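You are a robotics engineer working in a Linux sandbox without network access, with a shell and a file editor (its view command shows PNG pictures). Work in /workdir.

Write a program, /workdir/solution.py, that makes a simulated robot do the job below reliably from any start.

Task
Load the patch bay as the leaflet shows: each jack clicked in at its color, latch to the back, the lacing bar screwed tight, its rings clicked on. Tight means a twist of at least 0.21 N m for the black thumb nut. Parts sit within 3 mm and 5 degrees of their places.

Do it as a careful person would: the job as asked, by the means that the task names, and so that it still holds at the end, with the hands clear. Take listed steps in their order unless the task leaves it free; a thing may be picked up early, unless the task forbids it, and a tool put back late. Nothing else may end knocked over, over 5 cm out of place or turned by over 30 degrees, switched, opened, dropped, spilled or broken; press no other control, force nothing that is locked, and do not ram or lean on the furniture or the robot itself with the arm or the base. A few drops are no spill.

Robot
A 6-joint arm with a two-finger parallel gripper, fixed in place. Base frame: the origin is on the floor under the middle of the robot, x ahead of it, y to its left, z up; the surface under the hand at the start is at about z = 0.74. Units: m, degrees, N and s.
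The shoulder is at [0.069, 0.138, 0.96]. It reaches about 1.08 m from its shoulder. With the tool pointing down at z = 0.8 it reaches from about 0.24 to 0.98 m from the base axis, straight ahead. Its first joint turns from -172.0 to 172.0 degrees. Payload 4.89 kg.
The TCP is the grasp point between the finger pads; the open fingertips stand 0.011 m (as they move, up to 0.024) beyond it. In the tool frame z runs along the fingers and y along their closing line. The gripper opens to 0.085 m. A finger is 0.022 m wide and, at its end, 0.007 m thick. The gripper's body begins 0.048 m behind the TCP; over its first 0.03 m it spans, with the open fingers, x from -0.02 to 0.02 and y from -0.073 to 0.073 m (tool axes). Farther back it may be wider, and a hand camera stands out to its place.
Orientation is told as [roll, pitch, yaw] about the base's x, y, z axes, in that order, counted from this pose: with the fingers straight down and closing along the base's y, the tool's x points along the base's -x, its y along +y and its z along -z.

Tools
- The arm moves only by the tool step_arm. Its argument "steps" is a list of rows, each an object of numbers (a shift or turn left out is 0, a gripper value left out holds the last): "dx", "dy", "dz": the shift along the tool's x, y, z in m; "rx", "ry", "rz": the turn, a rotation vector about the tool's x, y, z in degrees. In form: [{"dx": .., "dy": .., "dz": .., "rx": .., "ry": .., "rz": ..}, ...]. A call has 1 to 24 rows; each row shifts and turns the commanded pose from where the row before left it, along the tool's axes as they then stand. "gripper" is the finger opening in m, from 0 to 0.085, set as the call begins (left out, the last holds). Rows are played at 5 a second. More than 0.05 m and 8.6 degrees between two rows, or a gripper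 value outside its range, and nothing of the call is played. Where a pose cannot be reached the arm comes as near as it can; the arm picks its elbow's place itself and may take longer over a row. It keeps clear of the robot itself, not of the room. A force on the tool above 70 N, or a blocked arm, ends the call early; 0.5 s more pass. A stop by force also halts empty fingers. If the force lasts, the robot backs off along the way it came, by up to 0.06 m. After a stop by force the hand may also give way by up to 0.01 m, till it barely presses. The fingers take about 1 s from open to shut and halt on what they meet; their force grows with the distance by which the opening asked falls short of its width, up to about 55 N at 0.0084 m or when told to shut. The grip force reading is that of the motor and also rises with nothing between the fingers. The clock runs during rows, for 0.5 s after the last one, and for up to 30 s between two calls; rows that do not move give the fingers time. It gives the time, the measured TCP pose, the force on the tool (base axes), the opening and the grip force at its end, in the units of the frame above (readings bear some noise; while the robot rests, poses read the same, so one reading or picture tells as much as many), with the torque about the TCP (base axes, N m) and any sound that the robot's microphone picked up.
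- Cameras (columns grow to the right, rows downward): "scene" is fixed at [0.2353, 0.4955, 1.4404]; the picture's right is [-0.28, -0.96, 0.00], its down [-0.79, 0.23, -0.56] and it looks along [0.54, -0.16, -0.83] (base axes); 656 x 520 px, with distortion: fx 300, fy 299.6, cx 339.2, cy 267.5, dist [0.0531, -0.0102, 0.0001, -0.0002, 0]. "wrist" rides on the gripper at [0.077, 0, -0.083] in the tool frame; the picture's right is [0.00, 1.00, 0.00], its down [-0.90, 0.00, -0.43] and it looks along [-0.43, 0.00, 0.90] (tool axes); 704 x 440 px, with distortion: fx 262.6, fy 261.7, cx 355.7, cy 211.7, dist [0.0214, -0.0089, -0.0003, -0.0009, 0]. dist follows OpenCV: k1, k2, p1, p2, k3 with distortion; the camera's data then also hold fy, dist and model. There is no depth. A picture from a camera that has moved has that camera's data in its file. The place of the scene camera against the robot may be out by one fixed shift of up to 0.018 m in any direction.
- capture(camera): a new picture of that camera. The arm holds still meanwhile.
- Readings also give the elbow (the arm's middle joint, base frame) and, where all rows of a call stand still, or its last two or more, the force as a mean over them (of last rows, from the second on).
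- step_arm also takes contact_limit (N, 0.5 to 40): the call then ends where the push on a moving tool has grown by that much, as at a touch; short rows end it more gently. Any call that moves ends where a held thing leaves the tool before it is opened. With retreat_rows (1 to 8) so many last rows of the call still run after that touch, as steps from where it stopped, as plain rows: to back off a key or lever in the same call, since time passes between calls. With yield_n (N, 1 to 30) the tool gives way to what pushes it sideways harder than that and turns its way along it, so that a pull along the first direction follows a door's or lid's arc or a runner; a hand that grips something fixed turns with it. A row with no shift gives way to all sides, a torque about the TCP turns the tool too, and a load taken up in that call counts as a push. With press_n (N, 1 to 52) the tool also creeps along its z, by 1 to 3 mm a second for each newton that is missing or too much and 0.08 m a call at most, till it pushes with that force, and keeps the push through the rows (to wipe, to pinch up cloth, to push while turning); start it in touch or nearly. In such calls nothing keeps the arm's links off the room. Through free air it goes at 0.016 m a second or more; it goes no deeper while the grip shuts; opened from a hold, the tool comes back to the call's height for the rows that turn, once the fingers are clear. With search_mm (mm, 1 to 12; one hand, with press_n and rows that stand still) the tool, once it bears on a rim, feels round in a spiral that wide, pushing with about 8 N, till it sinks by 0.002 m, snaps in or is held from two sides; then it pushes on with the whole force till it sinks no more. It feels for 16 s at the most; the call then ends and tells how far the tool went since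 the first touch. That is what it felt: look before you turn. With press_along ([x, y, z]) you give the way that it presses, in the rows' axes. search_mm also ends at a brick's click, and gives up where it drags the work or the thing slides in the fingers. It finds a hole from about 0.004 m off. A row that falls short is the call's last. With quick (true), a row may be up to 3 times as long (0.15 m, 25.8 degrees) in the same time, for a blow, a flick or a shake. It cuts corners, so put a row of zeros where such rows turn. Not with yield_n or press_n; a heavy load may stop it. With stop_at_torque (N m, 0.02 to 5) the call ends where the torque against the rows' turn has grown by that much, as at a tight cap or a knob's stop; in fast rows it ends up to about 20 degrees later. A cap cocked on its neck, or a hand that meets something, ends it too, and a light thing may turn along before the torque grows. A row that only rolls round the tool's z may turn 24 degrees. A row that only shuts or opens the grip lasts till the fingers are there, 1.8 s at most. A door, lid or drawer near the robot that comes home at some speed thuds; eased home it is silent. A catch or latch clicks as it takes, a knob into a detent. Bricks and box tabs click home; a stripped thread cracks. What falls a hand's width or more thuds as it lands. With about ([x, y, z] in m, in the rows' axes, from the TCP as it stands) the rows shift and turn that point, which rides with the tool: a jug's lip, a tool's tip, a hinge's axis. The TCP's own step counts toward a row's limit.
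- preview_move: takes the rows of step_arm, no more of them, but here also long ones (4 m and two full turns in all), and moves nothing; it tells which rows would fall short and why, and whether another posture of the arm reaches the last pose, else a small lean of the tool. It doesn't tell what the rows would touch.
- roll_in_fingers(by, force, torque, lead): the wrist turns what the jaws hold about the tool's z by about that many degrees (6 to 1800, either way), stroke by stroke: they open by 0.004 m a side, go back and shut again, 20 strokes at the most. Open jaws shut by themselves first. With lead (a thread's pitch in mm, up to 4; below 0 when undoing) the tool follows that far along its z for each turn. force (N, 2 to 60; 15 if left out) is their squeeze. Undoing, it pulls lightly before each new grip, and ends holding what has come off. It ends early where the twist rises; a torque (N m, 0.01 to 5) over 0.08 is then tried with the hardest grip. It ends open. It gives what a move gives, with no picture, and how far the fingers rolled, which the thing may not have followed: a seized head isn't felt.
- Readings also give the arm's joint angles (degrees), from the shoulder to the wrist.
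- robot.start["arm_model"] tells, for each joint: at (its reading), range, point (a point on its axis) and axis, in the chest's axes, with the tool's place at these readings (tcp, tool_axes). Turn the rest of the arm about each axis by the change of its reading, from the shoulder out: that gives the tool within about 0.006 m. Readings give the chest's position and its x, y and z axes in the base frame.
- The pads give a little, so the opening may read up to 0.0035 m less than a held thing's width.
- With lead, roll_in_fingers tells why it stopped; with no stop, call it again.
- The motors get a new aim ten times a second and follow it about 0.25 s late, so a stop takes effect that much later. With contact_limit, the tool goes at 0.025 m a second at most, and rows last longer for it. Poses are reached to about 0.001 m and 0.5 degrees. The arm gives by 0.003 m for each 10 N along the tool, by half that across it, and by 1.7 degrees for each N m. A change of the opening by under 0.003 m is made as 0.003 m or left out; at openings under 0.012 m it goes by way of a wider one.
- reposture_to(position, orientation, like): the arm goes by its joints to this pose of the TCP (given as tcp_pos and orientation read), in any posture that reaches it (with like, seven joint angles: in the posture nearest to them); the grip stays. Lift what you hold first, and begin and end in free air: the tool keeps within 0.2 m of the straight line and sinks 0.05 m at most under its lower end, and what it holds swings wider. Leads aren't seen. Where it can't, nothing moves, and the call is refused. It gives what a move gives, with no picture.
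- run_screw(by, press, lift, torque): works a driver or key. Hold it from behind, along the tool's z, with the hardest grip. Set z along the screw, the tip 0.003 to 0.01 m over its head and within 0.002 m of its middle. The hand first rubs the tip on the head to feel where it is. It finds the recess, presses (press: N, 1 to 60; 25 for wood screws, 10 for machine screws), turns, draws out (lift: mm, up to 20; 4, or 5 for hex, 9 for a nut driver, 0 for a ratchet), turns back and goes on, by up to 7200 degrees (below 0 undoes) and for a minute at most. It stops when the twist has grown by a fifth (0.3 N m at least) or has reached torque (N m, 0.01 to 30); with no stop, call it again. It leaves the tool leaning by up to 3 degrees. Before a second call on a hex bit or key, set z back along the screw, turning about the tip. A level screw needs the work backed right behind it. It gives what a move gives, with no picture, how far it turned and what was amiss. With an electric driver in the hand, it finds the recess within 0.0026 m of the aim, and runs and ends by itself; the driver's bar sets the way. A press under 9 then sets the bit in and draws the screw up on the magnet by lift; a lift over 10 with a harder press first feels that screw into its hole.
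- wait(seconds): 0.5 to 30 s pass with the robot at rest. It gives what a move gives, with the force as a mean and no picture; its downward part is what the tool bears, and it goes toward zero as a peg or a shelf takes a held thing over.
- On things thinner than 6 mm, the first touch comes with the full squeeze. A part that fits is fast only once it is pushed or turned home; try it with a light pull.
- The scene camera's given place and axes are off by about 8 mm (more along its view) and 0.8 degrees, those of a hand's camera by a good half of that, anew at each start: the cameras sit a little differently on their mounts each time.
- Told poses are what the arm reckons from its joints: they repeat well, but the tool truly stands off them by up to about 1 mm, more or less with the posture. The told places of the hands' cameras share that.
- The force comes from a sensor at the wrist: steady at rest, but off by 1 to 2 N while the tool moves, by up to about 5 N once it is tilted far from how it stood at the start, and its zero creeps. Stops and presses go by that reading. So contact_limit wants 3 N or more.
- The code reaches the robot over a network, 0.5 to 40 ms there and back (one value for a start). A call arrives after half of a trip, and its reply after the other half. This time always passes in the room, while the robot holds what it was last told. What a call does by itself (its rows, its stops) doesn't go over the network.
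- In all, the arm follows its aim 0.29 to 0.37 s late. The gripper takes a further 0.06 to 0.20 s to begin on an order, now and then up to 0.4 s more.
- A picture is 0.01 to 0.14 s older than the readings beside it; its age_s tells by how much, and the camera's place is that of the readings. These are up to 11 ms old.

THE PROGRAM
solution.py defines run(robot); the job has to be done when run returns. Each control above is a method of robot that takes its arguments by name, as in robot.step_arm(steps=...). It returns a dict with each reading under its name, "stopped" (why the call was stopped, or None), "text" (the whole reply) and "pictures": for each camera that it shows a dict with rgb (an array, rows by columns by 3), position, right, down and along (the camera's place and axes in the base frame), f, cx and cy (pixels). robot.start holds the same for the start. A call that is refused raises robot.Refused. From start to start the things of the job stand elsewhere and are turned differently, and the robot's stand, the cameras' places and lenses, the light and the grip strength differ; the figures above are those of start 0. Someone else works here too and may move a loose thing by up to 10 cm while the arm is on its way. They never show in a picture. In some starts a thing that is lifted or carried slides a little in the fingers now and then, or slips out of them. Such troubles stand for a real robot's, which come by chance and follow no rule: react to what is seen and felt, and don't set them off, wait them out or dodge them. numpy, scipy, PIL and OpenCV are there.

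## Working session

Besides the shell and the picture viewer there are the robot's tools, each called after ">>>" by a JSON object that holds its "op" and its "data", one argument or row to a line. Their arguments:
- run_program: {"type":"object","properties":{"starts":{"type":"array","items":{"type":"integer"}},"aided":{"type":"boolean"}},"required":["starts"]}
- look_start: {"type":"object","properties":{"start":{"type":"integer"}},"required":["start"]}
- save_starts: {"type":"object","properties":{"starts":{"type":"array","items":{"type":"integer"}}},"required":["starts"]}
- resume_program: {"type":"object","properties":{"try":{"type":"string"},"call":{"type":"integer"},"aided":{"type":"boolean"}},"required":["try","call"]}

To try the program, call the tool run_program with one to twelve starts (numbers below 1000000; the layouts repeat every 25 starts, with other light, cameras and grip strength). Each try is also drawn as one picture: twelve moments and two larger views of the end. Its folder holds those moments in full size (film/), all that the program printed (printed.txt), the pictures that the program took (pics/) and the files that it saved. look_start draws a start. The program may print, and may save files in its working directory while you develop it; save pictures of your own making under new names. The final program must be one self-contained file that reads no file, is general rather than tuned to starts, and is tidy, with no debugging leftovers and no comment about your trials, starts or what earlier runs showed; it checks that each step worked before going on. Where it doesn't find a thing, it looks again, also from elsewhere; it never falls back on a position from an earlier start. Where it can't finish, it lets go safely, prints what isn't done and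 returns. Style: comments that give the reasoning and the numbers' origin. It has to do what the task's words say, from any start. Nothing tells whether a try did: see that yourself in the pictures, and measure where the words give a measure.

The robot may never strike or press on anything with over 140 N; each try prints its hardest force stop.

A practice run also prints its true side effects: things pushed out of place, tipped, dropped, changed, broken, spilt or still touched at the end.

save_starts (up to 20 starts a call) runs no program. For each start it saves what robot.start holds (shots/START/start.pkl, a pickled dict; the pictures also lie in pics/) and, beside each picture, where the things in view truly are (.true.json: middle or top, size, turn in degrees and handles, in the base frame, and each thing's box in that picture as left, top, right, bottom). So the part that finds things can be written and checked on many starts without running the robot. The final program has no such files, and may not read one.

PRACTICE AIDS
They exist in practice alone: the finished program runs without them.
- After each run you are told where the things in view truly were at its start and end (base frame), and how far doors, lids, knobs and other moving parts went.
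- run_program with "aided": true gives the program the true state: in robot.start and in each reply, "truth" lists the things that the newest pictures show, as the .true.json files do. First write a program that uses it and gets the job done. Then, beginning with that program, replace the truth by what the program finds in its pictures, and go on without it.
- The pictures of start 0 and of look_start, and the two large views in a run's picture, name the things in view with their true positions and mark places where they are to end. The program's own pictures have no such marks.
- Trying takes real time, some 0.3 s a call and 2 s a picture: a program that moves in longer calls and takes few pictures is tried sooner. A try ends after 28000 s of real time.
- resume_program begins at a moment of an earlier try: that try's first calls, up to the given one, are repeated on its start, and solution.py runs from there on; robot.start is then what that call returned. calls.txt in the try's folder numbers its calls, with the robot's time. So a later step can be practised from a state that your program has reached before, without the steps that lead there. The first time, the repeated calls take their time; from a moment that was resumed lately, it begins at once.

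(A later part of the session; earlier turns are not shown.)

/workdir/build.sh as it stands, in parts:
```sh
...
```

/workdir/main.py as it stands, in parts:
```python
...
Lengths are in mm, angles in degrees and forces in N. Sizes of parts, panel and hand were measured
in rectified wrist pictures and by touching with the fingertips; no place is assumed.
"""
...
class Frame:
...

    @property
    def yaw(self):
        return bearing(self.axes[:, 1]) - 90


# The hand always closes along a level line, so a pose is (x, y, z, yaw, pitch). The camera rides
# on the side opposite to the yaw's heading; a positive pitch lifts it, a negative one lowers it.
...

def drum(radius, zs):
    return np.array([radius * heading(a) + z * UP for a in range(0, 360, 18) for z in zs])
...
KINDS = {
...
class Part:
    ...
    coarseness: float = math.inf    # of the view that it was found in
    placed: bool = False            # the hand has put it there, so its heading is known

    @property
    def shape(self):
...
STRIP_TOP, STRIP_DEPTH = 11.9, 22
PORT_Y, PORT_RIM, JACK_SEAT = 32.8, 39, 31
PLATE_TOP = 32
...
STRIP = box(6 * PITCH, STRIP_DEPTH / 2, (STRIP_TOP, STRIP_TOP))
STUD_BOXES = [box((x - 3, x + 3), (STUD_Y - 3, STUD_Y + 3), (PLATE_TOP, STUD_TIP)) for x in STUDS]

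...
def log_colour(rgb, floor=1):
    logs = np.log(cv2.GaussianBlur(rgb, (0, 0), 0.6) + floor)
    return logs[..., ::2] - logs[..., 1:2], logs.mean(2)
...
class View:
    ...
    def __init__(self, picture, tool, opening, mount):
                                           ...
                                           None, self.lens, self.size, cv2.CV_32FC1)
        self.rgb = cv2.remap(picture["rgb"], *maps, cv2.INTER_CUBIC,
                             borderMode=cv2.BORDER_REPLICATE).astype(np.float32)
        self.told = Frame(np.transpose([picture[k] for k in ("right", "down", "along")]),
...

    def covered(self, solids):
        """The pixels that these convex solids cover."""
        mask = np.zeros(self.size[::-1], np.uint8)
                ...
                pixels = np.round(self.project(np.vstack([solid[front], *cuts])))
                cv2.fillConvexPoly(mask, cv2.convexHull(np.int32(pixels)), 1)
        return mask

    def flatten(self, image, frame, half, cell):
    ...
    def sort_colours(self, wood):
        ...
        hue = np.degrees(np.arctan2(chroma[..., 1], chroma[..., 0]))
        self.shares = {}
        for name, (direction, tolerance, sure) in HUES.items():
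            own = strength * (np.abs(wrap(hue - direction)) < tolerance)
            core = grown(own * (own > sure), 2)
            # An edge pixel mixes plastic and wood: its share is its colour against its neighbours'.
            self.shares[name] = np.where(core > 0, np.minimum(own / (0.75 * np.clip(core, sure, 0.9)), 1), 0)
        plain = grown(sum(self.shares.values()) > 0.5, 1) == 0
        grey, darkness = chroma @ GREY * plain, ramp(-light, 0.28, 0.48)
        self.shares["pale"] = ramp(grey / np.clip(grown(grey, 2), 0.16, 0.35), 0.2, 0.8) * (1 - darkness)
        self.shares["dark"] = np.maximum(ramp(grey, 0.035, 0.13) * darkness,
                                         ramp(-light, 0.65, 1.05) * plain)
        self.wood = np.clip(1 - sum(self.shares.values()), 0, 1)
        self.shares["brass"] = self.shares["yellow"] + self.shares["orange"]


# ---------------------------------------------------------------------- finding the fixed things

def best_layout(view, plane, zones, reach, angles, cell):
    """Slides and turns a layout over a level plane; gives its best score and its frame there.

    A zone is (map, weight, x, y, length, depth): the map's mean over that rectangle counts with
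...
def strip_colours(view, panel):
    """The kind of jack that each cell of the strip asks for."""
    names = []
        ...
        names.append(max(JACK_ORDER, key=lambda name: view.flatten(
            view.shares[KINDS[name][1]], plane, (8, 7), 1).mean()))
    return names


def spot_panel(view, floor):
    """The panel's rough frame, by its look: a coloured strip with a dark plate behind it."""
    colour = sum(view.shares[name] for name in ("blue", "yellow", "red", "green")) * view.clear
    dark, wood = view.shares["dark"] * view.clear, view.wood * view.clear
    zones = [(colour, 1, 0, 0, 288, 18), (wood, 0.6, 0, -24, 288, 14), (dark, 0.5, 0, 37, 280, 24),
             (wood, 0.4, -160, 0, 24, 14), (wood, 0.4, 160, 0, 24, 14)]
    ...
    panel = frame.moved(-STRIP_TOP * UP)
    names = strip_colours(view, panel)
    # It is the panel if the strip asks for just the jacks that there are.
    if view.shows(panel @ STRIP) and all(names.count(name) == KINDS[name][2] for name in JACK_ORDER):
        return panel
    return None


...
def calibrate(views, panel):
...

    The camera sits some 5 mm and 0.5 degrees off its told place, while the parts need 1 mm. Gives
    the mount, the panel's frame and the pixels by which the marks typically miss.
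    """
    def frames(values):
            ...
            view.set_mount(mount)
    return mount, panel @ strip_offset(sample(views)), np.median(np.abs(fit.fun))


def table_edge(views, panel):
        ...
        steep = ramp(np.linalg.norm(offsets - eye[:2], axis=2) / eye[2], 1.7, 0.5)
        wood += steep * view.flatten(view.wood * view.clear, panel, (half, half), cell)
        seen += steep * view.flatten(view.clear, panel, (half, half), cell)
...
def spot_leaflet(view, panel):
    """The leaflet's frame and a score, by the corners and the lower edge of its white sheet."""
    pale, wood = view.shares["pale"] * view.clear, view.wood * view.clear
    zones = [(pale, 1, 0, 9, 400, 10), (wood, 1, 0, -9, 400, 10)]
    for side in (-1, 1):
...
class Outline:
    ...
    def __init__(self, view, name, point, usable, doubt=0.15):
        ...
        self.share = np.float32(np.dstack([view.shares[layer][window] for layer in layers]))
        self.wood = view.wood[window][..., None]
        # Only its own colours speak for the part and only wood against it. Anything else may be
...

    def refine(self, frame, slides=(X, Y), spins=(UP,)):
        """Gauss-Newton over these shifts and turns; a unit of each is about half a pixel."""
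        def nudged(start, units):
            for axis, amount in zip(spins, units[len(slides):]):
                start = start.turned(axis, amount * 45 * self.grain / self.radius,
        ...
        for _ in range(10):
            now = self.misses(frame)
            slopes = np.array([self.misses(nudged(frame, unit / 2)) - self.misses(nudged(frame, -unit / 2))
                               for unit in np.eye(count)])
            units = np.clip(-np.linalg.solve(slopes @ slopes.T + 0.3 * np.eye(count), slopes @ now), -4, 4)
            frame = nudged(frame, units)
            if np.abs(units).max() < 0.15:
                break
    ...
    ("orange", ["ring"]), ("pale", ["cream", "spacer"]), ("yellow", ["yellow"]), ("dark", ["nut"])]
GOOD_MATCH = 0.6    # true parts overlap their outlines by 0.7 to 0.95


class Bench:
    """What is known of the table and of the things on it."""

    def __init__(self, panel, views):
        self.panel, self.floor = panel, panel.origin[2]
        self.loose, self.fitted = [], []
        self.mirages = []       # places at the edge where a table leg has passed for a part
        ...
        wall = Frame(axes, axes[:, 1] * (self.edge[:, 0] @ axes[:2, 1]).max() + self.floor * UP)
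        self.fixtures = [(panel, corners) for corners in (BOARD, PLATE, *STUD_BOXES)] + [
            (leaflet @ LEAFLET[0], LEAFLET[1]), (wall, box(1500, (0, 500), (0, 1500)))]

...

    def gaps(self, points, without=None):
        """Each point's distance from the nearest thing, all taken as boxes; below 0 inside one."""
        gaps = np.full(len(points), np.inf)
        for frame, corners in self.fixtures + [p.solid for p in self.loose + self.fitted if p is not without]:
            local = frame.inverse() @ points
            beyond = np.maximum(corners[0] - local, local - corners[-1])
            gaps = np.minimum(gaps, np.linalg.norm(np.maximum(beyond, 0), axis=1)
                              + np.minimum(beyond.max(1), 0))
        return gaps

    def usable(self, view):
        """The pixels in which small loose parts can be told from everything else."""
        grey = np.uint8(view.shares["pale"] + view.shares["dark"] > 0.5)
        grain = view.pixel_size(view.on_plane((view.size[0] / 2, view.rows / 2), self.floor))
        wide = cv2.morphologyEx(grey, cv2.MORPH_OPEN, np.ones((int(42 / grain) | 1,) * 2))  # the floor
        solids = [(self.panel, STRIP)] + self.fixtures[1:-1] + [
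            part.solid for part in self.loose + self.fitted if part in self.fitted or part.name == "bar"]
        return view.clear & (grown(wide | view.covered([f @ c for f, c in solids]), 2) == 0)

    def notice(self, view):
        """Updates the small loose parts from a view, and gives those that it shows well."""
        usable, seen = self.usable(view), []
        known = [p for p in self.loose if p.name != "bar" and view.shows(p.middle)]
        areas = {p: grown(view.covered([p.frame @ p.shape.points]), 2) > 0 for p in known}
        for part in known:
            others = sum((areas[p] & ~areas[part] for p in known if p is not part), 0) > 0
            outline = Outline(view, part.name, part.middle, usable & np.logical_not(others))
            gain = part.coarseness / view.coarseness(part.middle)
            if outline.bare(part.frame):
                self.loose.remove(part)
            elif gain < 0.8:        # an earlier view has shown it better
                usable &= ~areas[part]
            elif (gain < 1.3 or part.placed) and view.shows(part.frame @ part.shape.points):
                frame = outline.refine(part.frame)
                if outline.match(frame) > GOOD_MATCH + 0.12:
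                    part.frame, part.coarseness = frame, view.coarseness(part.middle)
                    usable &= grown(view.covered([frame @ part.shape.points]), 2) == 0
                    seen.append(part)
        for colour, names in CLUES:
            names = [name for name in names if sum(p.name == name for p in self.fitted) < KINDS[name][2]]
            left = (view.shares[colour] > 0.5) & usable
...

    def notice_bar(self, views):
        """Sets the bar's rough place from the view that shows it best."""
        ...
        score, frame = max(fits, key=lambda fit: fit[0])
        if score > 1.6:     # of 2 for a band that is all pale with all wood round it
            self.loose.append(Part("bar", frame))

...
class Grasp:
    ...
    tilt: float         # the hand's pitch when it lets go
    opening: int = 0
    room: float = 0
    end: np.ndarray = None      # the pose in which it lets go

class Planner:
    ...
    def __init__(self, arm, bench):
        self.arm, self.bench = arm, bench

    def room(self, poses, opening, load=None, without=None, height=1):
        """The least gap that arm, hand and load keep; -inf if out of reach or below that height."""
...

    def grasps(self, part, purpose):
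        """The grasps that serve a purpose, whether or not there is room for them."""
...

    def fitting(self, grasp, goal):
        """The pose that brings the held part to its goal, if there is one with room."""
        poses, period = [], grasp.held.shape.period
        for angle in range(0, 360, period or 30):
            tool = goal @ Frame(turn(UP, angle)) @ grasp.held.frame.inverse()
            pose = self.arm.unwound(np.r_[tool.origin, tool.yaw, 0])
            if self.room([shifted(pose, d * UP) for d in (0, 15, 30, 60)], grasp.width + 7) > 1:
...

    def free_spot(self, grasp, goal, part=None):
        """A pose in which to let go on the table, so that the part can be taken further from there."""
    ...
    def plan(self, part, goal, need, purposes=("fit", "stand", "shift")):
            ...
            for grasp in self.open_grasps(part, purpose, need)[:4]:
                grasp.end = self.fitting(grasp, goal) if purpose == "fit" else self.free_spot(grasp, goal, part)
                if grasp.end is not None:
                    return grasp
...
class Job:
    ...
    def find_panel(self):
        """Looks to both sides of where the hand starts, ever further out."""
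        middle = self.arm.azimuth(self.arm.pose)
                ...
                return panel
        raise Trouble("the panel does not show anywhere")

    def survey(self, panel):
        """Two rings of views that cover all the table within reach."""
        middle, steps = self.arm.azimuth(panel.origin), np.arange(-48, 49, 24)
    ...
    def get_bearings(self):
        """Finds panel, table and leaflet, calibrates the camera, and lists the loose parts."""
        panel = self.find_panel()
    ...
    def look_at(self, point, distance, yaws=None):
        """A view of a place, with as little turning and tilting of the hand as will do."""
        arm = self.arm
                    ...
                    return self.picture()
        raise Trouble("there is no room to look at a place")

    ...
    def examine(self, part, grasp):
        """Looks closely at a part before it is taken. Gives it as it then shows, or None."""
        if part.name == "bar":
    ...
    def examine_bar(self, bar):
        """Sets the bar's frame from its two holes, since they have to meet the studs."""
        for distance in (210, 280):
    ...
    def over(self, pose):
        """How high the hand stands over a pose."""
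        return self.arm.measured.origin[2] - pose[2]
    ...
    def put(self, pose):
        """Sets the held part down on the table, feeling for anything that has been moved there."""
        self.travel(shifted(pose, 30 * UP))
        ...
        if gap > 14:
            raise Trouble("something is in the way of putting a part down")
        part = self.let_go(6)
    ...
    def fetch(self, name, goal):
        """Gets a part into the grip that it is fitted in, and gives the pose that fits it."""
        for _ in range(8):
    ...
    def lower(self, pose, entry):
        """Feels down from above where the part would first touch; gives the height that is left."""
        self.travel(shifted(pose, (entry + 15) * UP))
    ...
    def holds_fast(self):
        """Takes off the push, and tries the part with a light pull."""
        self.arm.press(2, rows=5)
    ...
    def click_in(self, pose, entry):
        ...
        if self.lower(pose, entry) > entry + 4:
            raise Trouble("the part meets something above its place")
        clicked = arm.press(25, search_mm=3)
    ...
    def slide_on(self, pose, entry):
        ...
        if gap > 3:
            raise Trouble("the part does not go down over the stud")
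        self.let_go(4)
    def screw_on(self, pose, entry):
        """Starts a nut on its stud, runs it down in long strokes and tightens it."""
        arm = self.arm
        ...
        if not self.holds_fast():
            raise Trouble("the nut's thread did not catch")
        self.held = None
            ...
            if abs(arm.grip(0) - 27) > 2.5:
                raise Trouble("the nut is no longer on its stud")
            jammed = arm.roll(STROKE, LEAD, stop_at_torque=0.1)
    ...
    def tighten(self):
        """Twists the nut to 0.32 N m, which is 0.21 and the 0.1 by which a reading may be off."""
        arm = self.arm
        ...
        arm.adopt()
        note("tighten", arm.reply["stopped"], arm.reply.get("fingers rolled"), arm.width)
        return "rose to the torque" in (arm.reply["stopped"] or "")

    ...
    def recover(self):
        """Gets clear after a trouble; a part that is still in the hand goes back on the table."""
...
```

```bash
cd /workdir; python3 - <<'E'
from sub import *
sub('p4_find.py',('''            # The ways of lying that come only from a fall have to fit better by a pixel's rim.
            extra = 40 * self.grain * (index >= shape.usual)''','''            # The ways of lying that come only from a fall have to fit better, the more so from afar.
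            extra = 12 * self.grain ** 3 * (index >= shape.usual)'''))
E
./build.sh; ls runs/023_start1/K0[0-2]*; echo '{"resume":"/workdir/runs/023_start1/K00_42.pkl","flip":1,"stop":1}' > cfg.json
```

```text
runs/023_start1/K00_42.pkl
runs/023_start1/K01_77.pkl
runs/023_start1/K02_111.pkl
```

>>> {"op": "resume_program", "data": {
  "try": "023_start1",
  "call": 42
}}

```text
start 1: the program ran to its end; ended at 193 s after 54 calls; force stops 0; side effects: none; picture: runs/024_start1/film.png
truly, at the start (base frame, m): lacing bar middle [0.716, 0.426, 0.748], turned -52.0 degrees; bar spacer middle [0.529, 0.621, 0.761], turned -165.0 degrees; bar spacer middle [0.634, 0.11, 0.761], turned -120.0 degrees; blue network jack middle [0.613, 0.185, 0.748], turned -169.0 degrees; blue network jack middle [0.399, 0.47, 0.748], turned -173.0 degrees; yellow network jack middle [0.435, 0.305, 0.748], turned -44.0 degrees; blue network jack middle [0.478, 0.381, 0.748], turned 161.0 degrees; cream coax coupler middle [0.663, 0.012, 0.748], turned -81.0 degrees; red network jack middle [0.626, 0.052, 0.748], turned 31.0 degrees; green network jack middle [0.558, 0.223, 0.748], turned -177.0 degrees; blue network jack middle [0.362, 0.37, 0.748], turned 72.0 degrees; yellow network jack middle [0.479, 0.501, 0.748], turned -108.0 degrees; cream coax coupler middle [0.449, 0.572, 0.748], turned -149.0 degrees; red network jack middle [0.855, -0.033, 0.748], turned 147.0 degrees; green network jack middle [0.695, 0.106, 0.748], turned -12.0 degrees; black thumb nut middle [0.482, 0.188, 0.749], turned -139.0 degrees
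truly, at the end (base frame, m): lacing bar middle [0.716, 0.426, 0.748], turned -52.0 degrees; bar spacer middle [0.529, 0.621, 0.761], turned -165.0 degrees; bar spacer middle [0.634, 0.11, 0.761], turned -120.0 degrees; blue network jack middle [0.576, 0.409, 0.788], turned -46.0 degrees; blue network jack middle [0.399, 0.47, 0.748], turned -173.0 degrees; yellow network jack middle [0.435, 0.305, 0.748], turned -44.0 degrees; blue network jack middle [0.478, 0.381, 0.748], turned 161.0 degrees; green network jack middle [0.558, 0.223, 0.748], turned -177.0 degrees; blue network jack middle [0.362, 0.37, 0.748], turned 72.0 degrees; yellow network jack middle [0.479, 0.501, 0.748], turned -108.0 degrees; cream coax coupler middle [0.449, 0.572, 0.748], turned -149.0 degrees; green network jack middle [0.695, 0.106, 0.748], turned -12.0 degrees; black thumb nut middle [0.482, 0.188, 0.749], turned -139.0 degrees; cable ring middle [0.521, 0.561, 0.752], turned 56.0 degrees; cable ring middle [0.989, 0.09, 0.752], turned 8.0 degrees; cable ring middle [0.349, 0.532, 0.752], turned -67.0 degrees
[74] blue: the part did not click in
done 96 113
```

```bash
cd /workdir; sed -n '/hover/,/!!/p' runs/024_start1/log.txt | cut -c1-300 | head -12; tail -3 runs/023_start1/printed.txt; grep -v '   #' runs/023_start3/log.txt | grep -A8 'step 12'|cut -c1-150; sed -n '/step 14/,/pick bar.*14/p' runs/023_start12/log.txt | cut -c1-120 | head -24; python3 -c "
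from show import *
show('runs/023_start12',[417,426,428,430,432,454],cols=2,sc=0.9)"
```

```text
[71] hover blue
   #72 step_arm 12 {'contact_limit': 4} t=136.0 [0.5759, 0.4095, 0.8152] [0.2, 0.1, -45.1] F=[0.5, 0.1, 0.6] w=0.0228 stopped in row 9: the force on the tool changed by as much as was asked; the commanded pose now lies on the row's line, as far along as the tool got 
[72] touch 9.1 [-131.9   34.4   74.4]
   #73 step_arm 3 {'press_n': 25, 'search_mm': 3} t=146.2 [0.5748, 0.4071, 0.814] [1.7, 0.2, -45.2] F=[0.8, 0.7, 1.1] w=0.0228 stopped in row 3: it sank and bears again, or is held from two sides; the commanded pose is now the measured one 
[73] search False 7.9 [-131.    31.9   73.2] stopped in row 3: it sank and bears again, or is held from two sides; the commanded pose is now the measured one
   #74 step_arm 5 {'press_n': 2} t=147.9 [0.5748, 0.4071, 0.814] [1.7, 0.2, -45.2] F=[0.1, 0.0, 2.8] w=0.0228  
[74] !! blue: the part did not click in
[91] hover blue
   #92 step_arm 12 {'contact_limit': 4} t=179.6 [0.5758, 0.4097, 0.8076] [-0.1, -0.1, 135.1] F=[0.2, 0.4, 1.3] w=0.0228 stopped in row 11: the force on the tool changed by as much as was asked; the commanded pose now lies on the row's line, as far along as the tool got 
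[92] touch 1.5 [-132.1   34.5   66.8]
   #93 step_arm 3 {'press_n': 25, 'search_mm': 3} t=187.9 [0.5755, 0.4097, 0.8065] [-0.9, 1.0, 134.2] F=[0.4, 0.2, 1.6] w=0.0228 stopped in row 3: it sank and bears again, or is held from two sides; the commanded pose is now the measured one snap
[93] search True 0.4 [-132.3   34.2   65.7] stopped in row 3: it sank and bears again, or is held from two sides; the commanded pose is now the measured one
done 658 1520
[393] == step 12 spacer t 786.6 real 845
[399] pick spacer fit [471.9  19.1 784.6 -90.    0. ] 27 width 14.3 [ 0.1 -0.   0.2]
[401] grip spacer [99] 0.75 0.2
[403] hover spacer
[404] touch 64.3 [-167.6   50.6  139.9]
[407] slide 0.3 [-167.2   48.9   75.9]
[409] == step 13 spacer t 823.1 real 887
[415] pick spacer shift [722.2 731.4 781.5 -90.   30. ] 27 width 14.3 [-0.1  0.   0.2]
[417] put [554.3 545.8 781.5 -81.3  30. ] 0.1
[415] == step 14 bar t 850.6 real 905
   #416 step_arm 23 {} t=856.0 [0.4246, 0.8035, 0.8643] [-0.2, 5.1, 58.8] F=[0.4, 1.1, 0.4] w=0.0228  
   #418 step_arm 1 {'gripper': 0.027} t=857.2 [0.4246, 0.8035, 0.8643] [-0.2, 5.1, 58.8] F=[0.3, 1.0, 0.5] w=0.0268  
   #419 step_arm 17 {} t=861.2 [0.4037, 0.7699, 0.81] [0.0, 0.0, 148.3] F=[0.2, 0.2, -0.1] w=0.0268  
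   #420 step_arm 10 {'contact_limit': 8} t=863.9 [0.4039, 0.7696, 0.7654] [0.0, 0.0, 148.3] F=[-0.5, 0.0, 0.3] w=0.0268 
   #421 step_arm 1 {'gripper': 0.0} t=865.2 [0.4039, 0.7696, 0.7654] [0.0, 0.0, 148.3] F=[-0.3, 0.3, 0.3] w=0.0  
[421] pick bar fit [404.  769.4 765.5 148.3   0. ] 27 width 0.0 [ 0.2  0.  -0.1]
```

View /workdir/v/a.png

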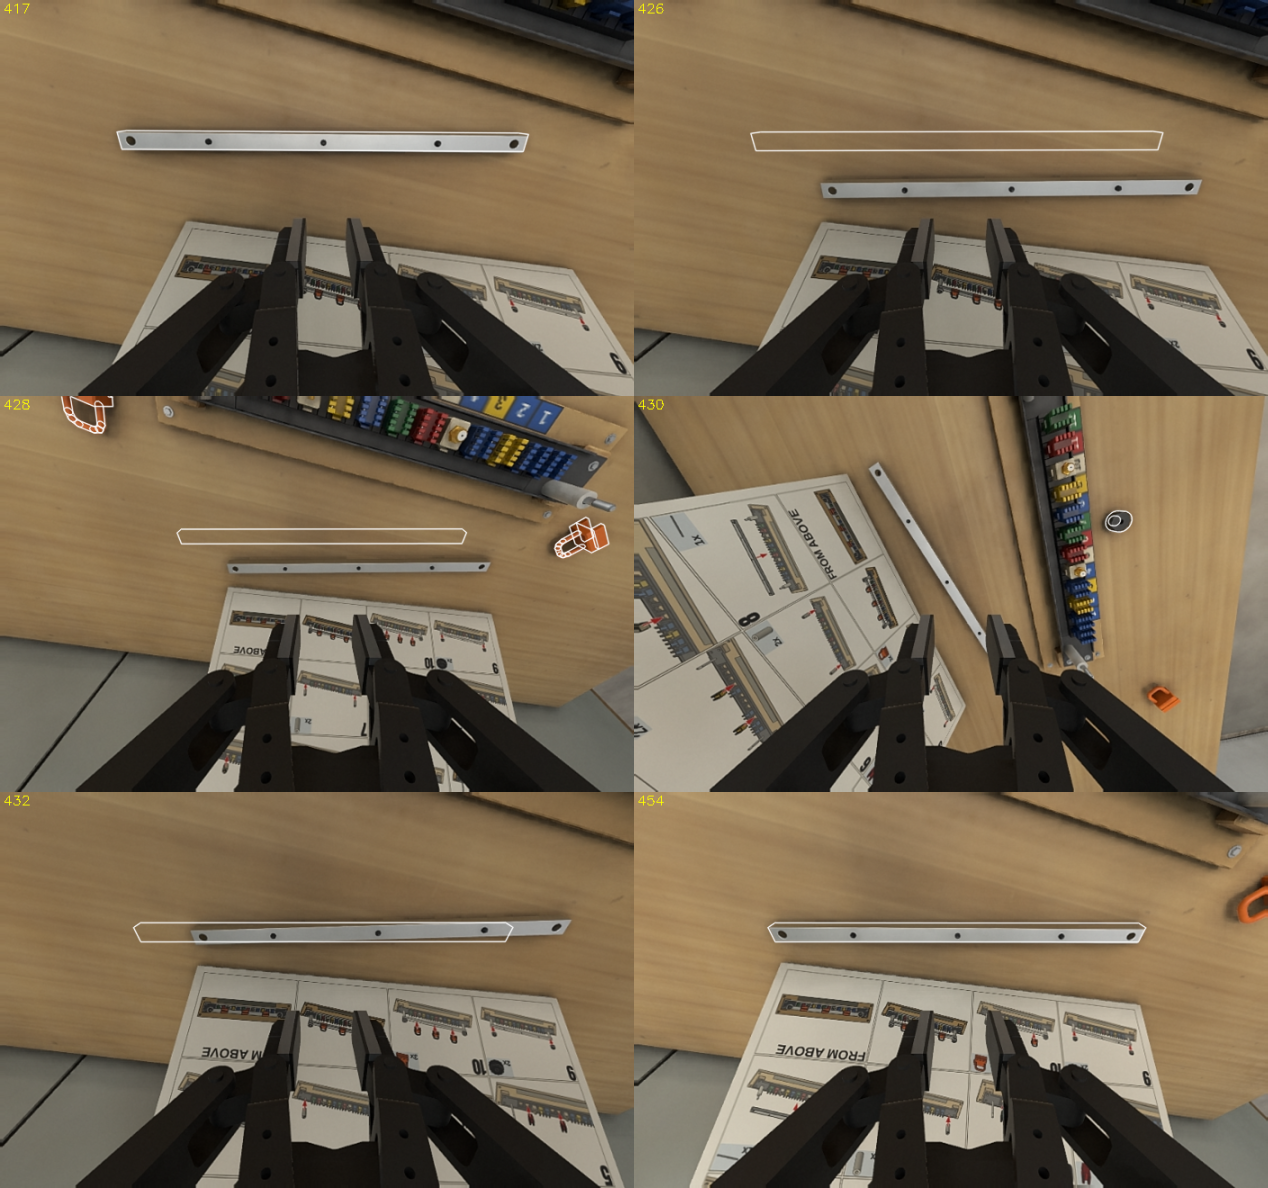

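```bash
cd /workdir; python3 - <<'E'
from sub import *
sub('p1_geometry.py',
('''    placed: bool = False            # the hand has put it there, so its heading is known
''','''    placed: bool = False            # the hand has put it there, so its heading is known
    astray: bool = False            # it has fallen on or against the panel, and may lie anyhow
'''),
('''    @property
    def solid(self):''','''    @property
    def points(self):
        return self.frame @ self.shape.points

    @property
    def solid(self):'''),
('PORT_Y, PORT_RIM, JACK_SEAT = 32.8, 39, 31','PORT_Y, PORT_RIM, JACK_SEAT = 33, 39, 31'),
('''def drum(radius''','''def distances(solid, points):
    """How far points lie from a box that is given as (frame, corners); below 0 inside it."""
    frame, corners = solid
    local = frame.inverse() @ points
    beyond = np.maximum(corners[0] - local, local - corners[-1])
    return np.linalg.norm(np.maximum(beyond, 0), axis=-1) + np.minimum(beyond.max(-1), 0)


def drum(radius'''))
sub('p3_view.py',
('cv2.GaussianBlur(rgb, (0, 0), 0.6)','cv2.GaussianBlur(np.float32(rgb), (0, 0), 0.6)'),
('''cv2.INTER_CUBIC,
                             borderMode=cv2.BORDER_REPLICATE).astype(np.float32)''','''cv2.INTER_CUBIC,
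                             borderMode=cv2.BORDER_REPLICATE)'''),
('''    def covered(self, solids):
        """The pixels that these convex solids cover."""''','''    def covered(self, solids, margin=2):
        """The pixels that these convex solids cover, with a margin of some pixels."""'''),
('''                cv2.fillConvexPoly(mask, cv2.convexHull(np.int32(pixels)), 1)
        return mask
''','''                cv2.fillConvexPoly(mask, cv2.convexHull(np.int32(pixels)), 1)
        return grown(mask, margin) > 0
'''))
swap('p3_view.py','        self.shares = {}\n',None,'''        shares = {}
        for name, (direction, tolerance, sure) in HUES.items():
            own = strength * (np.abs(wrap(hue - direction)) < tolerance)
            core = grown(own * (own > sure), 2)
            # An edge pixel mixes plastic and wood, so its colour is set against its neighbours'.
            shares[name] = (core > 0) * np.minimum(own / (0.75 * np.clip(core, sure, 0.9)), 1)
        plain = grown(sum(shares.values()) > 0.5, 1) == 0
        # A nut's sheen reaches 0.47 below the wood's log brightness, a spacer's shade 0.3.
        grey, darkness = chroma @ GREY * plain, ramp(-light, 0.28, 0.48)
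        shares["pale"] = ramp(grey / np.clip(grown(grey, 2), 0.16, 0.35), 0.2, 0.8) * (1 - darkness)
        shares["dark"] = np.maximum(ramp(grey, 0.035, 0.13) * darkness,
                                    ramp(-light, 0.65, 1.05) * plain)
        shares["wood"] = np.clip(1 - sum(shares.values()), 0, 1)
        shares["brass"] = shares["yellow"] + shares["orange"]
        self.shares = {name: np.float16(share) for name, share in shares.items()}

    def share(self, *names):
        """These classes' share of each pixel that the hand leaves free."""
        return sum(np.float32(self.shares[name]) for name in names) * self.clear
''')
sub('p4_find.py',
('''    colour = sum(view.shares[name] for name in ("blue", "yellow", "red", "green")) * view.clear
    dark, wood = view.shares["dark"] * view.clear, view.wood * view.clear
''','''    colour = view.share("blue", "yellow", "red", "green")
    dark, wood = view.share("dark"), view.share("wood")
'''),
('view.flatten(view.wood * view.clear, panel','view.flatten(view.share("wood"), panel'),
('''    pale, wood = view.shares["pale"] * view.clear, view.wood * view.clear
    zones = [(pale, 1, 0, 9''','''    pale, wood = view.share("pale"), view.share("wood")
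    zones = [(pale, 1, 0, 9'''),
('''    pale, wood = view.shares["pale"] * view.clear, view.wood * view.clear
    zones = [(pale, 1, 0, 0''','''    pale, wood = view.share("pale"), view.share("wood")
    zones = [(pale, 1, 0, 0'''),
('self.wood = view.wood[window][..., None]','self.wood = np.float32(view.shares["wood"][window][..., None])'),
('''    def refine(self, frame, slides=(X, Y), spins=(UP,)):
        """Gauss-Newton over these shifts and turns; a unit of each is about half a pixel."""
''','''    def refine(self, frame, slides=(X, Y), spins=(UP,), others=()):
        """Gauss-Newton over these shifts and turns, with the outlines in other views if given."""
        def misses(start, units):
            trial = nudged(start, units)
            return np.concatenate([outline.misses(trial) for outline in (self, *others)])

'''),
('''        def nudged(start, units):
''','''        def nudged(start, units):       # a unit of each is about half a pixel
'''),
('''            now = self.misses(frame)
            slopes = np.array([self.misses(nudged(frame, unit / 2)) - self.misses(nudged(frame, -unit / 2))
                               for unit in np.eye(count)])
            units = np.clip(-np.linalg.solve(slopes @ slopes.T + 0.3 * np.eye(count), slopes @ now), -4, 4)
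            frame = nudged(frame, units)
''','''            slopes = np.array([misses(frame, u / 2) - misses(frame, -u / 2) for u in np.eye(count)])
            units = np.linalg.solve(slopes @ slopes.T + 0.3 * np.eye(count),
                                    -slopes @ misses(frame, np.zeros(count)))
            frame = nudged(frame, np.clip(units, -4, 4))
'''))
swap('p5_bench.py','    def gaps(self','    def notice_bar(self','''    def gaps(self, points, without=None):
        """Each point's distance from the nearest thing, all taken as boxes; below 0 inside one."""
        solids = self.fixtures + [p.solid for p in self.loose + self.fitted if p is not without]
        return np.min([distances(solid, points) for solid in solids], axis=0)

    def off_board(self, points):
        return distances((self.panel, BOARD), points).min()

    def usable(self, view):
        """The pixels in which small parts on the table can be told from everything else."""
        grain = view.pixel_size(view.on_plane((view.size[0] / 2, view.rows / 2), self.floor))
        # What is grey and wider than any part is the floor or the wall.
        wide = cv2.morphologyEx(np.uint8(view.shares["pale"] + view.shares["dark"] > 0.5),
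                                cv2.MORPH_OPEN, np.ones((int(42 / grain) | 1,) * 2))
        solids = [(self.panel, STRIP)] + self.fixtures[1:-1] + [p.solid for p in self.fitted] + [
            part.solid for part in self.loose if part.astray or part.name == "bar"]
        return view.clear & ~view.covered([f @ c for f, c in solids]) & (grown(wide, 2) == 0)

    def notice(self, view):
        """Updates the small parts on the table from a view, and gives those that it shows well."""
        usable, seen = self.usable(view), []
        known = [p for p in self.loose if p.name != "bar" and not p.astray and view.shows(p.middle)]
        areas = {part: view.covered([part.points]) for part in known}
        for part in known:
            others = sum((areas[p] & ~areas[part] for p in known if p is not part), 0) > 0
            outline = Outline(view, part.name, part.middle, usable & np.logical_not(others))
            gain = part.coarseness / view.coarseness(part.middle)
            if outline.bare(part.frame):
                self.loose.remove(part)
            elif gain < 0.8:        # an earlier view has shown it better
                usable &= ~areas[part]
            elif (gain < 1.3 or part.placed) and view.shows(part.points):
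                frame = outline.refine(part.frame)
                if outline.match(frame) > GOOD_MATCH + 0.12:
                    part.frame, part.coarseness = frame, view.coarseness(part.middle)
                    usable &= ~view.covered([part.points])
                    seen.append(part)
        for colour, names in CLUES:
            names = [n for n in names if sum(p.name == n for p in self.fitted) < KINDS[n][2]]
            left = (view.shares[colour] > 0.5) & usable
            for pixel in patches(view, left, self.floor + 10) if names else ():
                if part := self.identify(view, names, view.on_plane(pixel, self.floor + 10), usable):
                    usable &= ~view.covered([part.points])
                    left &= usable
                    rivals = [p for p in self.loose
                              if p.name != "bar" and level_distance(p.middle, part.middle) < 16]
                    if all(part.coarseness < 1.25 * p.coarseness for p in rivals):
                        self.loose = [p for p in self.loose if p not in rivals] + [part]
                        seen.append(part)
        return seen

    def identify(self, view, names, place, usable):
        """The part of one of these kinds that best fits the picture near a place, if any does."""
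        coarseness, best, least = view.coarseness(place), None, GOOD_MATCH
        if self.inside(place) < -15 or coarseness > 1 and any(
                level_distance(place, mirage) < 30 for mirage in self.mirages):
            return None
        for name in names:
            outline = Outline(view, name, place, usable)
            part = Part(name, outline.search(place, self.floor), coarseness)
            # Things beyond the edge have the floor on most sides; the hull is 10 mm too small.
            on_table = self.inside(part.middle) > -7 or outline.surrounded(part.frame) > 0.45
            if on_table and outline.match(part.frame) > least and view.shows(part.points) \\
                    and self.off_board(part.points) > -1 - 2 * coarseness:
                best, least = part, outline.match(part.frame)
        return best

    def unexplained(self, view, name):
        """The pixels in which no known thing has the colour of this kind of part."""
        colour = KINDS[name][1]
        solids = [p.points for p in self.loose + self.fitted if KINDS[p.name][1] == colour]
        solids += [self.panel @ (CELL + x * X)
                   for x, cell in zip(CELLS, self.colours) if KINDS[cell][1] == colour]
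        solids += [self.panel @ PLATE] * (colour == "dark") + [self.leaflet[0] @ self.leaflet[1]]
        return view.clear & ~view.covered(solids)

    def strays(self, view, name):
        """The pixels at which a part of this kind may be lying on or next to the panel."""
        left = (view.shares[KINDS[name][1]] > 0.5) & self.unexplained(view, name)
        return [pixel for pixel in patches(view, left, self.floor + PLATE_TOP)
                if self.off_board(view.on_plane(pixel, self.floor + 12)) < 40]

    def locate(self, name, views):
        """A part on or next to the panel, from two views, which tell how high it lies."""
        heights = self.floor + np.arange(5, 125, 2)
        for pixels in itertools.product(*(self.strays(view, name) for view in views)):
            ends = np.array([[v.on_plane(p, z) for v, p in zip(views, pixels)] for z in heights])
            apart = np.linalg.norm(ends[:, 0] - ends[:, 1], axis=1)
            if apart.min() > 9:     # the two rays do not meet
                continue
            place = ends[apart.argmin()].mean(0)
            outlines = [Outline(view, name, place, self.unexplained(view, name)) for view in views]
            frames = [one.refine(one.search(place, place[2] - 10), np.eye(3), np.eye(3), [other])
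                      for one, other in (outlines, outlines[::-1])]
            frame = min(frames, key=lambda frame: sum(o.cost(frame) for o in outlines))
            note("locate", place.round(), [round(o.match(frame), 2) for o in outlines], (self.panel.inverse() @ (frame @ KINDS[name][0].middle)).round(1), frame.axes[:, 2].round(2))
            if min(outline.match(frame) for outline in outlines) > GOOD_MATCH - 0.1:
                return Part(name, frame, astray=True)
        return None

''')
sub('p5_bench.py',
('''class Bench:
''','''def patches(view, mask, height):
    """The middles of those patches in a mask that could be parts; it takes them out of the mask."""
    while mask.any():
        depth = cv2.distanceTransform(np.uint8(grown(mask, 1)), cv2.DIST_L2, 3) * mask
        if depth.max() < 3:     # only slivers are left
            return
        centre, pixels = np.array(cv2.minMaxLoc(depth)[3]), np.argwhere(mask)[:, ::-1]
        grain = view.pixel_size(view.on_plane(centre, height))
        for _ in range(3):      # drift to the middle of what lies within a part's size
            near = pixels[np.linalg.norm(pixels - centre, axis=1) < max(27 / grain, 8)]
            centre = near.mean(0)
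        mask[near[:, 1], near[:, 0]] = False
        sight = view.camera.origin - view.on_plane(centre, height)
        # From more than 52 degrees off plumb, a standing and a lying part look alike.
        if len(near) * grain ** 2 > 90 and math.hypot(*sight[:2]) < 1.3 * sight[2]:
            yield centre


class Bench:
'''),
('''    def __init__(self, panel, views):
        self.panel, self.floor = panel, panel.origin[2]
''','''    def __init__(self, panel, views, colours=()):
        self.panel, self.floor, self.colours = panel, panel.origin[2], colours
'''),
('''        self.fixtures = [(panel, corners) for corners in (BOARD, PLATE, *STUD_BOXES)] + [
            (leaflet @ LEAFLET[0], LEAFLET[1]), (wall,''','''        self.leaflet = leaflet @ LEAFLET[0], LEAFLET[1]
        self.fixtures = [(panel, corners) for corners in (BOARD, PLATE, *STUD_BOXES)] + [
            self.leaflet, (wall,'''),
('''        self.arm, self.bench = arm, bench
''','''        self.arm, self.bench = arm, bench
        self.failed = []        # poses of grasps that did not work; others are tried before them
'''))
sub('p1_geometry.py',('''STUD_BOXES =''','''CELL = box(PITCH / 2, STRIP_DEPTH / 2, (STRIP_TOP, STRIP_TOP))
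STUD_BOXES ='''))
swap('p5_bench.py','    def grasps(self','    def fitting(self','''    def grasps(self, part, purpose, thorough=False):
        """The grasps that serve a purpose, whether or not there is room for them."""
        shape, axes, lying = part.shape, part.frame.axes, part.uprightness == 0
        if purpose != "shift" and (part.astray or (purpose == "fit") != (part.uprightness == 1)):
            return
        across = bearing(np.cross(axes[:, 2], UP) if lying else axes[:, 1])
        any_way = part.astray and shape is not BAR or not (shape.period or lying)
        step = 15 if any_way else 90 if purpose == "shift" else 180
        pitches = {"fit": (0,), "stand": (45, -45, 37, -37, 53, -53, 32, 58),
                   "shift": (0, 15, -15, 30, -30, 45, -45)[:5 if part.astray else 7]}[purpose]
        # Where room is short, a part is shifted by one end, or by its upper half if it is astray.
        slides = (0, 0.22, -0.22) if purpose == "shift" and (thorough or part.astray) else (0,)
        lifts = (0, 6, 12) if part.astray else (0,)
        for yaw, pitch, slide, lift in itertools.product(np.arange(0, 360, step) + across + 90,
                                                         pitches, slides, lifts):
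            line, tilt = heading(yaw + 90), pitch
            if purpose == "stand":      # a quarter turn about the closing line brings its top up
                tilt -= math.degrees(math.atan2(axes[:, 2] @ heading(yaw), axes[2, 2])) if lying \\
                    else math.copysign(90, pitch)
            length, width, height = np.ptp(part.points @ turn(UP, yaw), axis=0)
            # The fingertips' middle: its lower corner keeps 2 mm off the table, and a tilted
            # hand holds 3 mm short so that the other corner clears the table after the turn.
            rise = lift + max(2 + PAD_HALF * abs(math.sin(math.radians(pitch))),
                              shape.tip * (part.uprightness == 1))
            if abs(tilt) > 60 or width > 50 or lift and rise > height - 6:
                continue
            tips = part.frame @ np.r_[shape.middle[:2], shape.waist]
            tips += line * ((part.middle - tips) @ line)
            tips += (3 * np.sign(pitch) + slide * length) * heading(yaw)
            tips[2] = part.points[:, 2].min() + rise
            pose = self.arm.unwound(backed(np.r_[tips, yaw, pitch], fingertip(width)))
            held = Part(part.name, tool_frame(pose).inverse() @ part.frame, astray=part.astray)
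            # In mm of room: 5 degrees of tilt cost 1, as does a camera that hangs low.
            drawback = abs(abs(pitch) - 45 * (purpose == "stand")) / 5 + (pitch < 0) \\
                + 12 * abs(slide) + lift / 3 + width / 3 * part.astray
            yield Grasp(purpose, pose, width, held, tilt, drawback)

    def open_grasps(self, part, purpose, need):
        """Those grasps that have room, each with the widest opening that has; the best first."""
        found = []
        for grasp in self.grasps(part, purpose, thorough=need < 3):
            way = [backed(grasp.pose, d) for d in (0, 8, 16, 30, APPROACH)]
            if self.arm.links(shifted(grasp.pose, 20 * UP)) is None:
                continue
            for play in (6, 3.5, 2):
                grasp.opening = round(grasp.width + 2 * play)
                room = self.room(way, grasp.opening, without=part)
                if room >= need:
                    repeats = sum(np.abs(grasp.pose - pose).max() < 6 for pose in self.failed)
                    grasp.drawback += 10 * repeats - min(room, 6) - play \\
                        + abs(grasp.pose[3] - self.arm.pose[3]) / 60
                    found.append(grasp)
                if room >= need or room < -5:
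                    break
        return sorted(found, key=lambda grasp: grasp.drawback)

''')
sub('p5_bench.py',('''    opening: int = 0
    room: float = 0
''','''    drawback: float = 0
    opening: int = 0
'''),
('''        poses, period = [], grasp.held.shape.period
''','''        poses, period = [], grasp.held.shape.period
        if grasp.held.frame.axes[2, 2] > -0.9:      # it is not upright in a hand that points down
            return None
'''))
E
cat > src/p6_job.py <<'E'


# ------------------------------------------------------------------------------------- the job

TABLE = 740     # the table's height as the task gives it; the calibration then measures it
HIGH = 1095     # TCP height for looking round; the leaflets reach up to about 1000
STROKE = 300    # what the last joint can turn in one go, with 25 degrees to spare at each end
LEAD = 1.0      # the studs are M6
THREAD = 6.1    # how far a nut still has to go once its first turn has caught


class Job:
    def __init__(self, robot):
        self.robot, self.arm = robot, Arm(robot)
        self.mount, self.wood = Frame(), None
        self.bench = self.planner = None
        self.held = None        # the part in the hand, in the tool's frame
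        self.missed = None      # the part that was lost or not found, where it was last known
        self.attempt = 0        # of the present step; each looks from somewhere else

    # Getting to know the place

    def picture(self):
        picture = self.robot.capture(camera="wrist")["pictures"]["wrist"]
        view = View(picture, self.arm.measured, self.arm.width, self.mount)
        if self.wood is None:
            self.wood = wood_colour([view])
        view.sort_colours(self.wood)
        return view

    def look_from_above(self, radius, azimuth, pitch):
        arm, azimuth = self.arm, azimuth + 12 * (self.attempt % 2)
        pose = arm.around(radius, azimuth, HIGH, azimuth, pitch)
        if self.planner:
            self.travel(pose)
        else:
            above = np.r_[arm.pose[:2], HIGH, arm.pose[3:]]
            arm.move(above, *arm.swing(above, pose)[1:], settle=2)
        return self.picture()

    def find_panel(self):
        """Looks to both sides of where the hand starts, ever further out."""
        middle = self.arm.azimuth(self.arm.pose)
        for radius, step in itertools.product((560, 680), (0, 1, -1, 2, -2, 3, -3)):
            view = self.look_from_above(radius, middle + 24 * step, -8)
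            view.sort_colours(wood_colour([view]))
            if panel := spot_panel(view, TABLE):
                return panel
        raise Trouble("the panel does not show anywhere")

    def survey(self, panel):
        """Two rings of views that cover all the table within reach."""
        middle, steps = self.arm.azimuth(panel.origin), np.arange(-48, 49, 24)
        if self.arm.azimuth(self.arm.pose) > middle:
            steps = -steps
        for radius, pitch, order in ((500, 0, steps), (730, -18, steps[::-1])):
            for step in order:
                yield self.look_from_above(radius, middle + step, pitch)

    def study_strip(self, panel):
        """Views of the strip. Turning shows the camera's sideways offset, tilting its height."""
        views = []
        for x, yaw, pitch, distance in (
                (0, 0, 5, 200), (0, 0, 25, 200), (0, 0, -20, 230), (-150, 0, 5, 200),
                (-80, -90, 0, 250), (60, -80, 20, 250), (150, 0, 5, 200), (80, 90, 0, 250),
                (-60, 80, 20, 250), (0, 40, 0, 260)):
            pose = self.planner.viewpoint(panel @ (x, 0, STRIP_TOP), distance + 15 * self.attempt,
                                          panel.yaw + 90 + yaw, pitch)
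            if self.planner.room([pose], self.arm.opening, height=CRUISE) > 20:
                self.travel(pose)
                views.append(self.picture())
        return views

    def get_bearings(self):
        """Finds panel, table and leaflet, calibrates the camera, and lists the loose parts."""
        panel = self.find_panel()
        views = list(self.survey(panel))
        self.wood = wood_colour(views)
        for view in views:
            view.sort_colours(self.wood)
        self.planner = Planner(self.arm, Bench(panel, views))
        close = self.study_strip(panel)
        self.mount, panel = calibrate(close, spot_panel(close[0], TABLE) or panel)
        colours = strip_colours(close[0], panel)
        if not colours:
            raise Trouble("the colour strip cannot be read")
        for view in views:
            view.set_mount(self.mount)
        self.bench = self.planner.bench = Bench(panel, views, colours)
        self.bench.notice_bar(views)
        for view in views + close:
            self.bench.notice(view)

    # Looking for parts

    def look_at(self, point, distance, yaws=None):
        """A view of a place, with as little turning and tilting of the hand as will do."""
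        arm, yaw = self.arm, self.arm.pose[3] + 70 * (self.attempt > 1)
        yaws = yaw + np.arange(0, 360, 30) if yaws is None else yaws
        for pitch, extra in ((5, 0), (5, 40), (-12, 20), (-12, 70), (-25, 60), (-32, 140)):
            poses = [self.planner.viewpoint(point, distance + extra, way, pitch) for way in yaws]
            for pose in sorted(poses, key=lambda pose: abs(wrap(pose[3] - yaw))):
                if self.planner.room([pose], arm.opening, self.held, height=CRUISE) > 15:
                    self.travel(pose)
                    return self.picture()
        raise Trouble("there is no room to look at a place")

    def search_panel(self, name, near):
        """Looks for a part that has fallen on or against the panel."""
        bench, panel = self.bench, self.bench.panel
        yaws = panel.yaw + np.array([90, -90])
        places = [panel @ (x, PORT_Y, PLATE_TOP) for x in (-150, 0, 150)]
        for place in sorted(places, key=lambda place: level_distance(place, near)):
            view = self.look_at(place, 200, yaws)
            for pixel in bench.strays(view, name)[:2]:
                spot = view.on_plane(pixel, place[2])
                pair = [self.look_at(spot + x * panel.axes[:, 0], 160, yaws) for x in (-45, 45)]
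                if part := bench.locate(name, pair):
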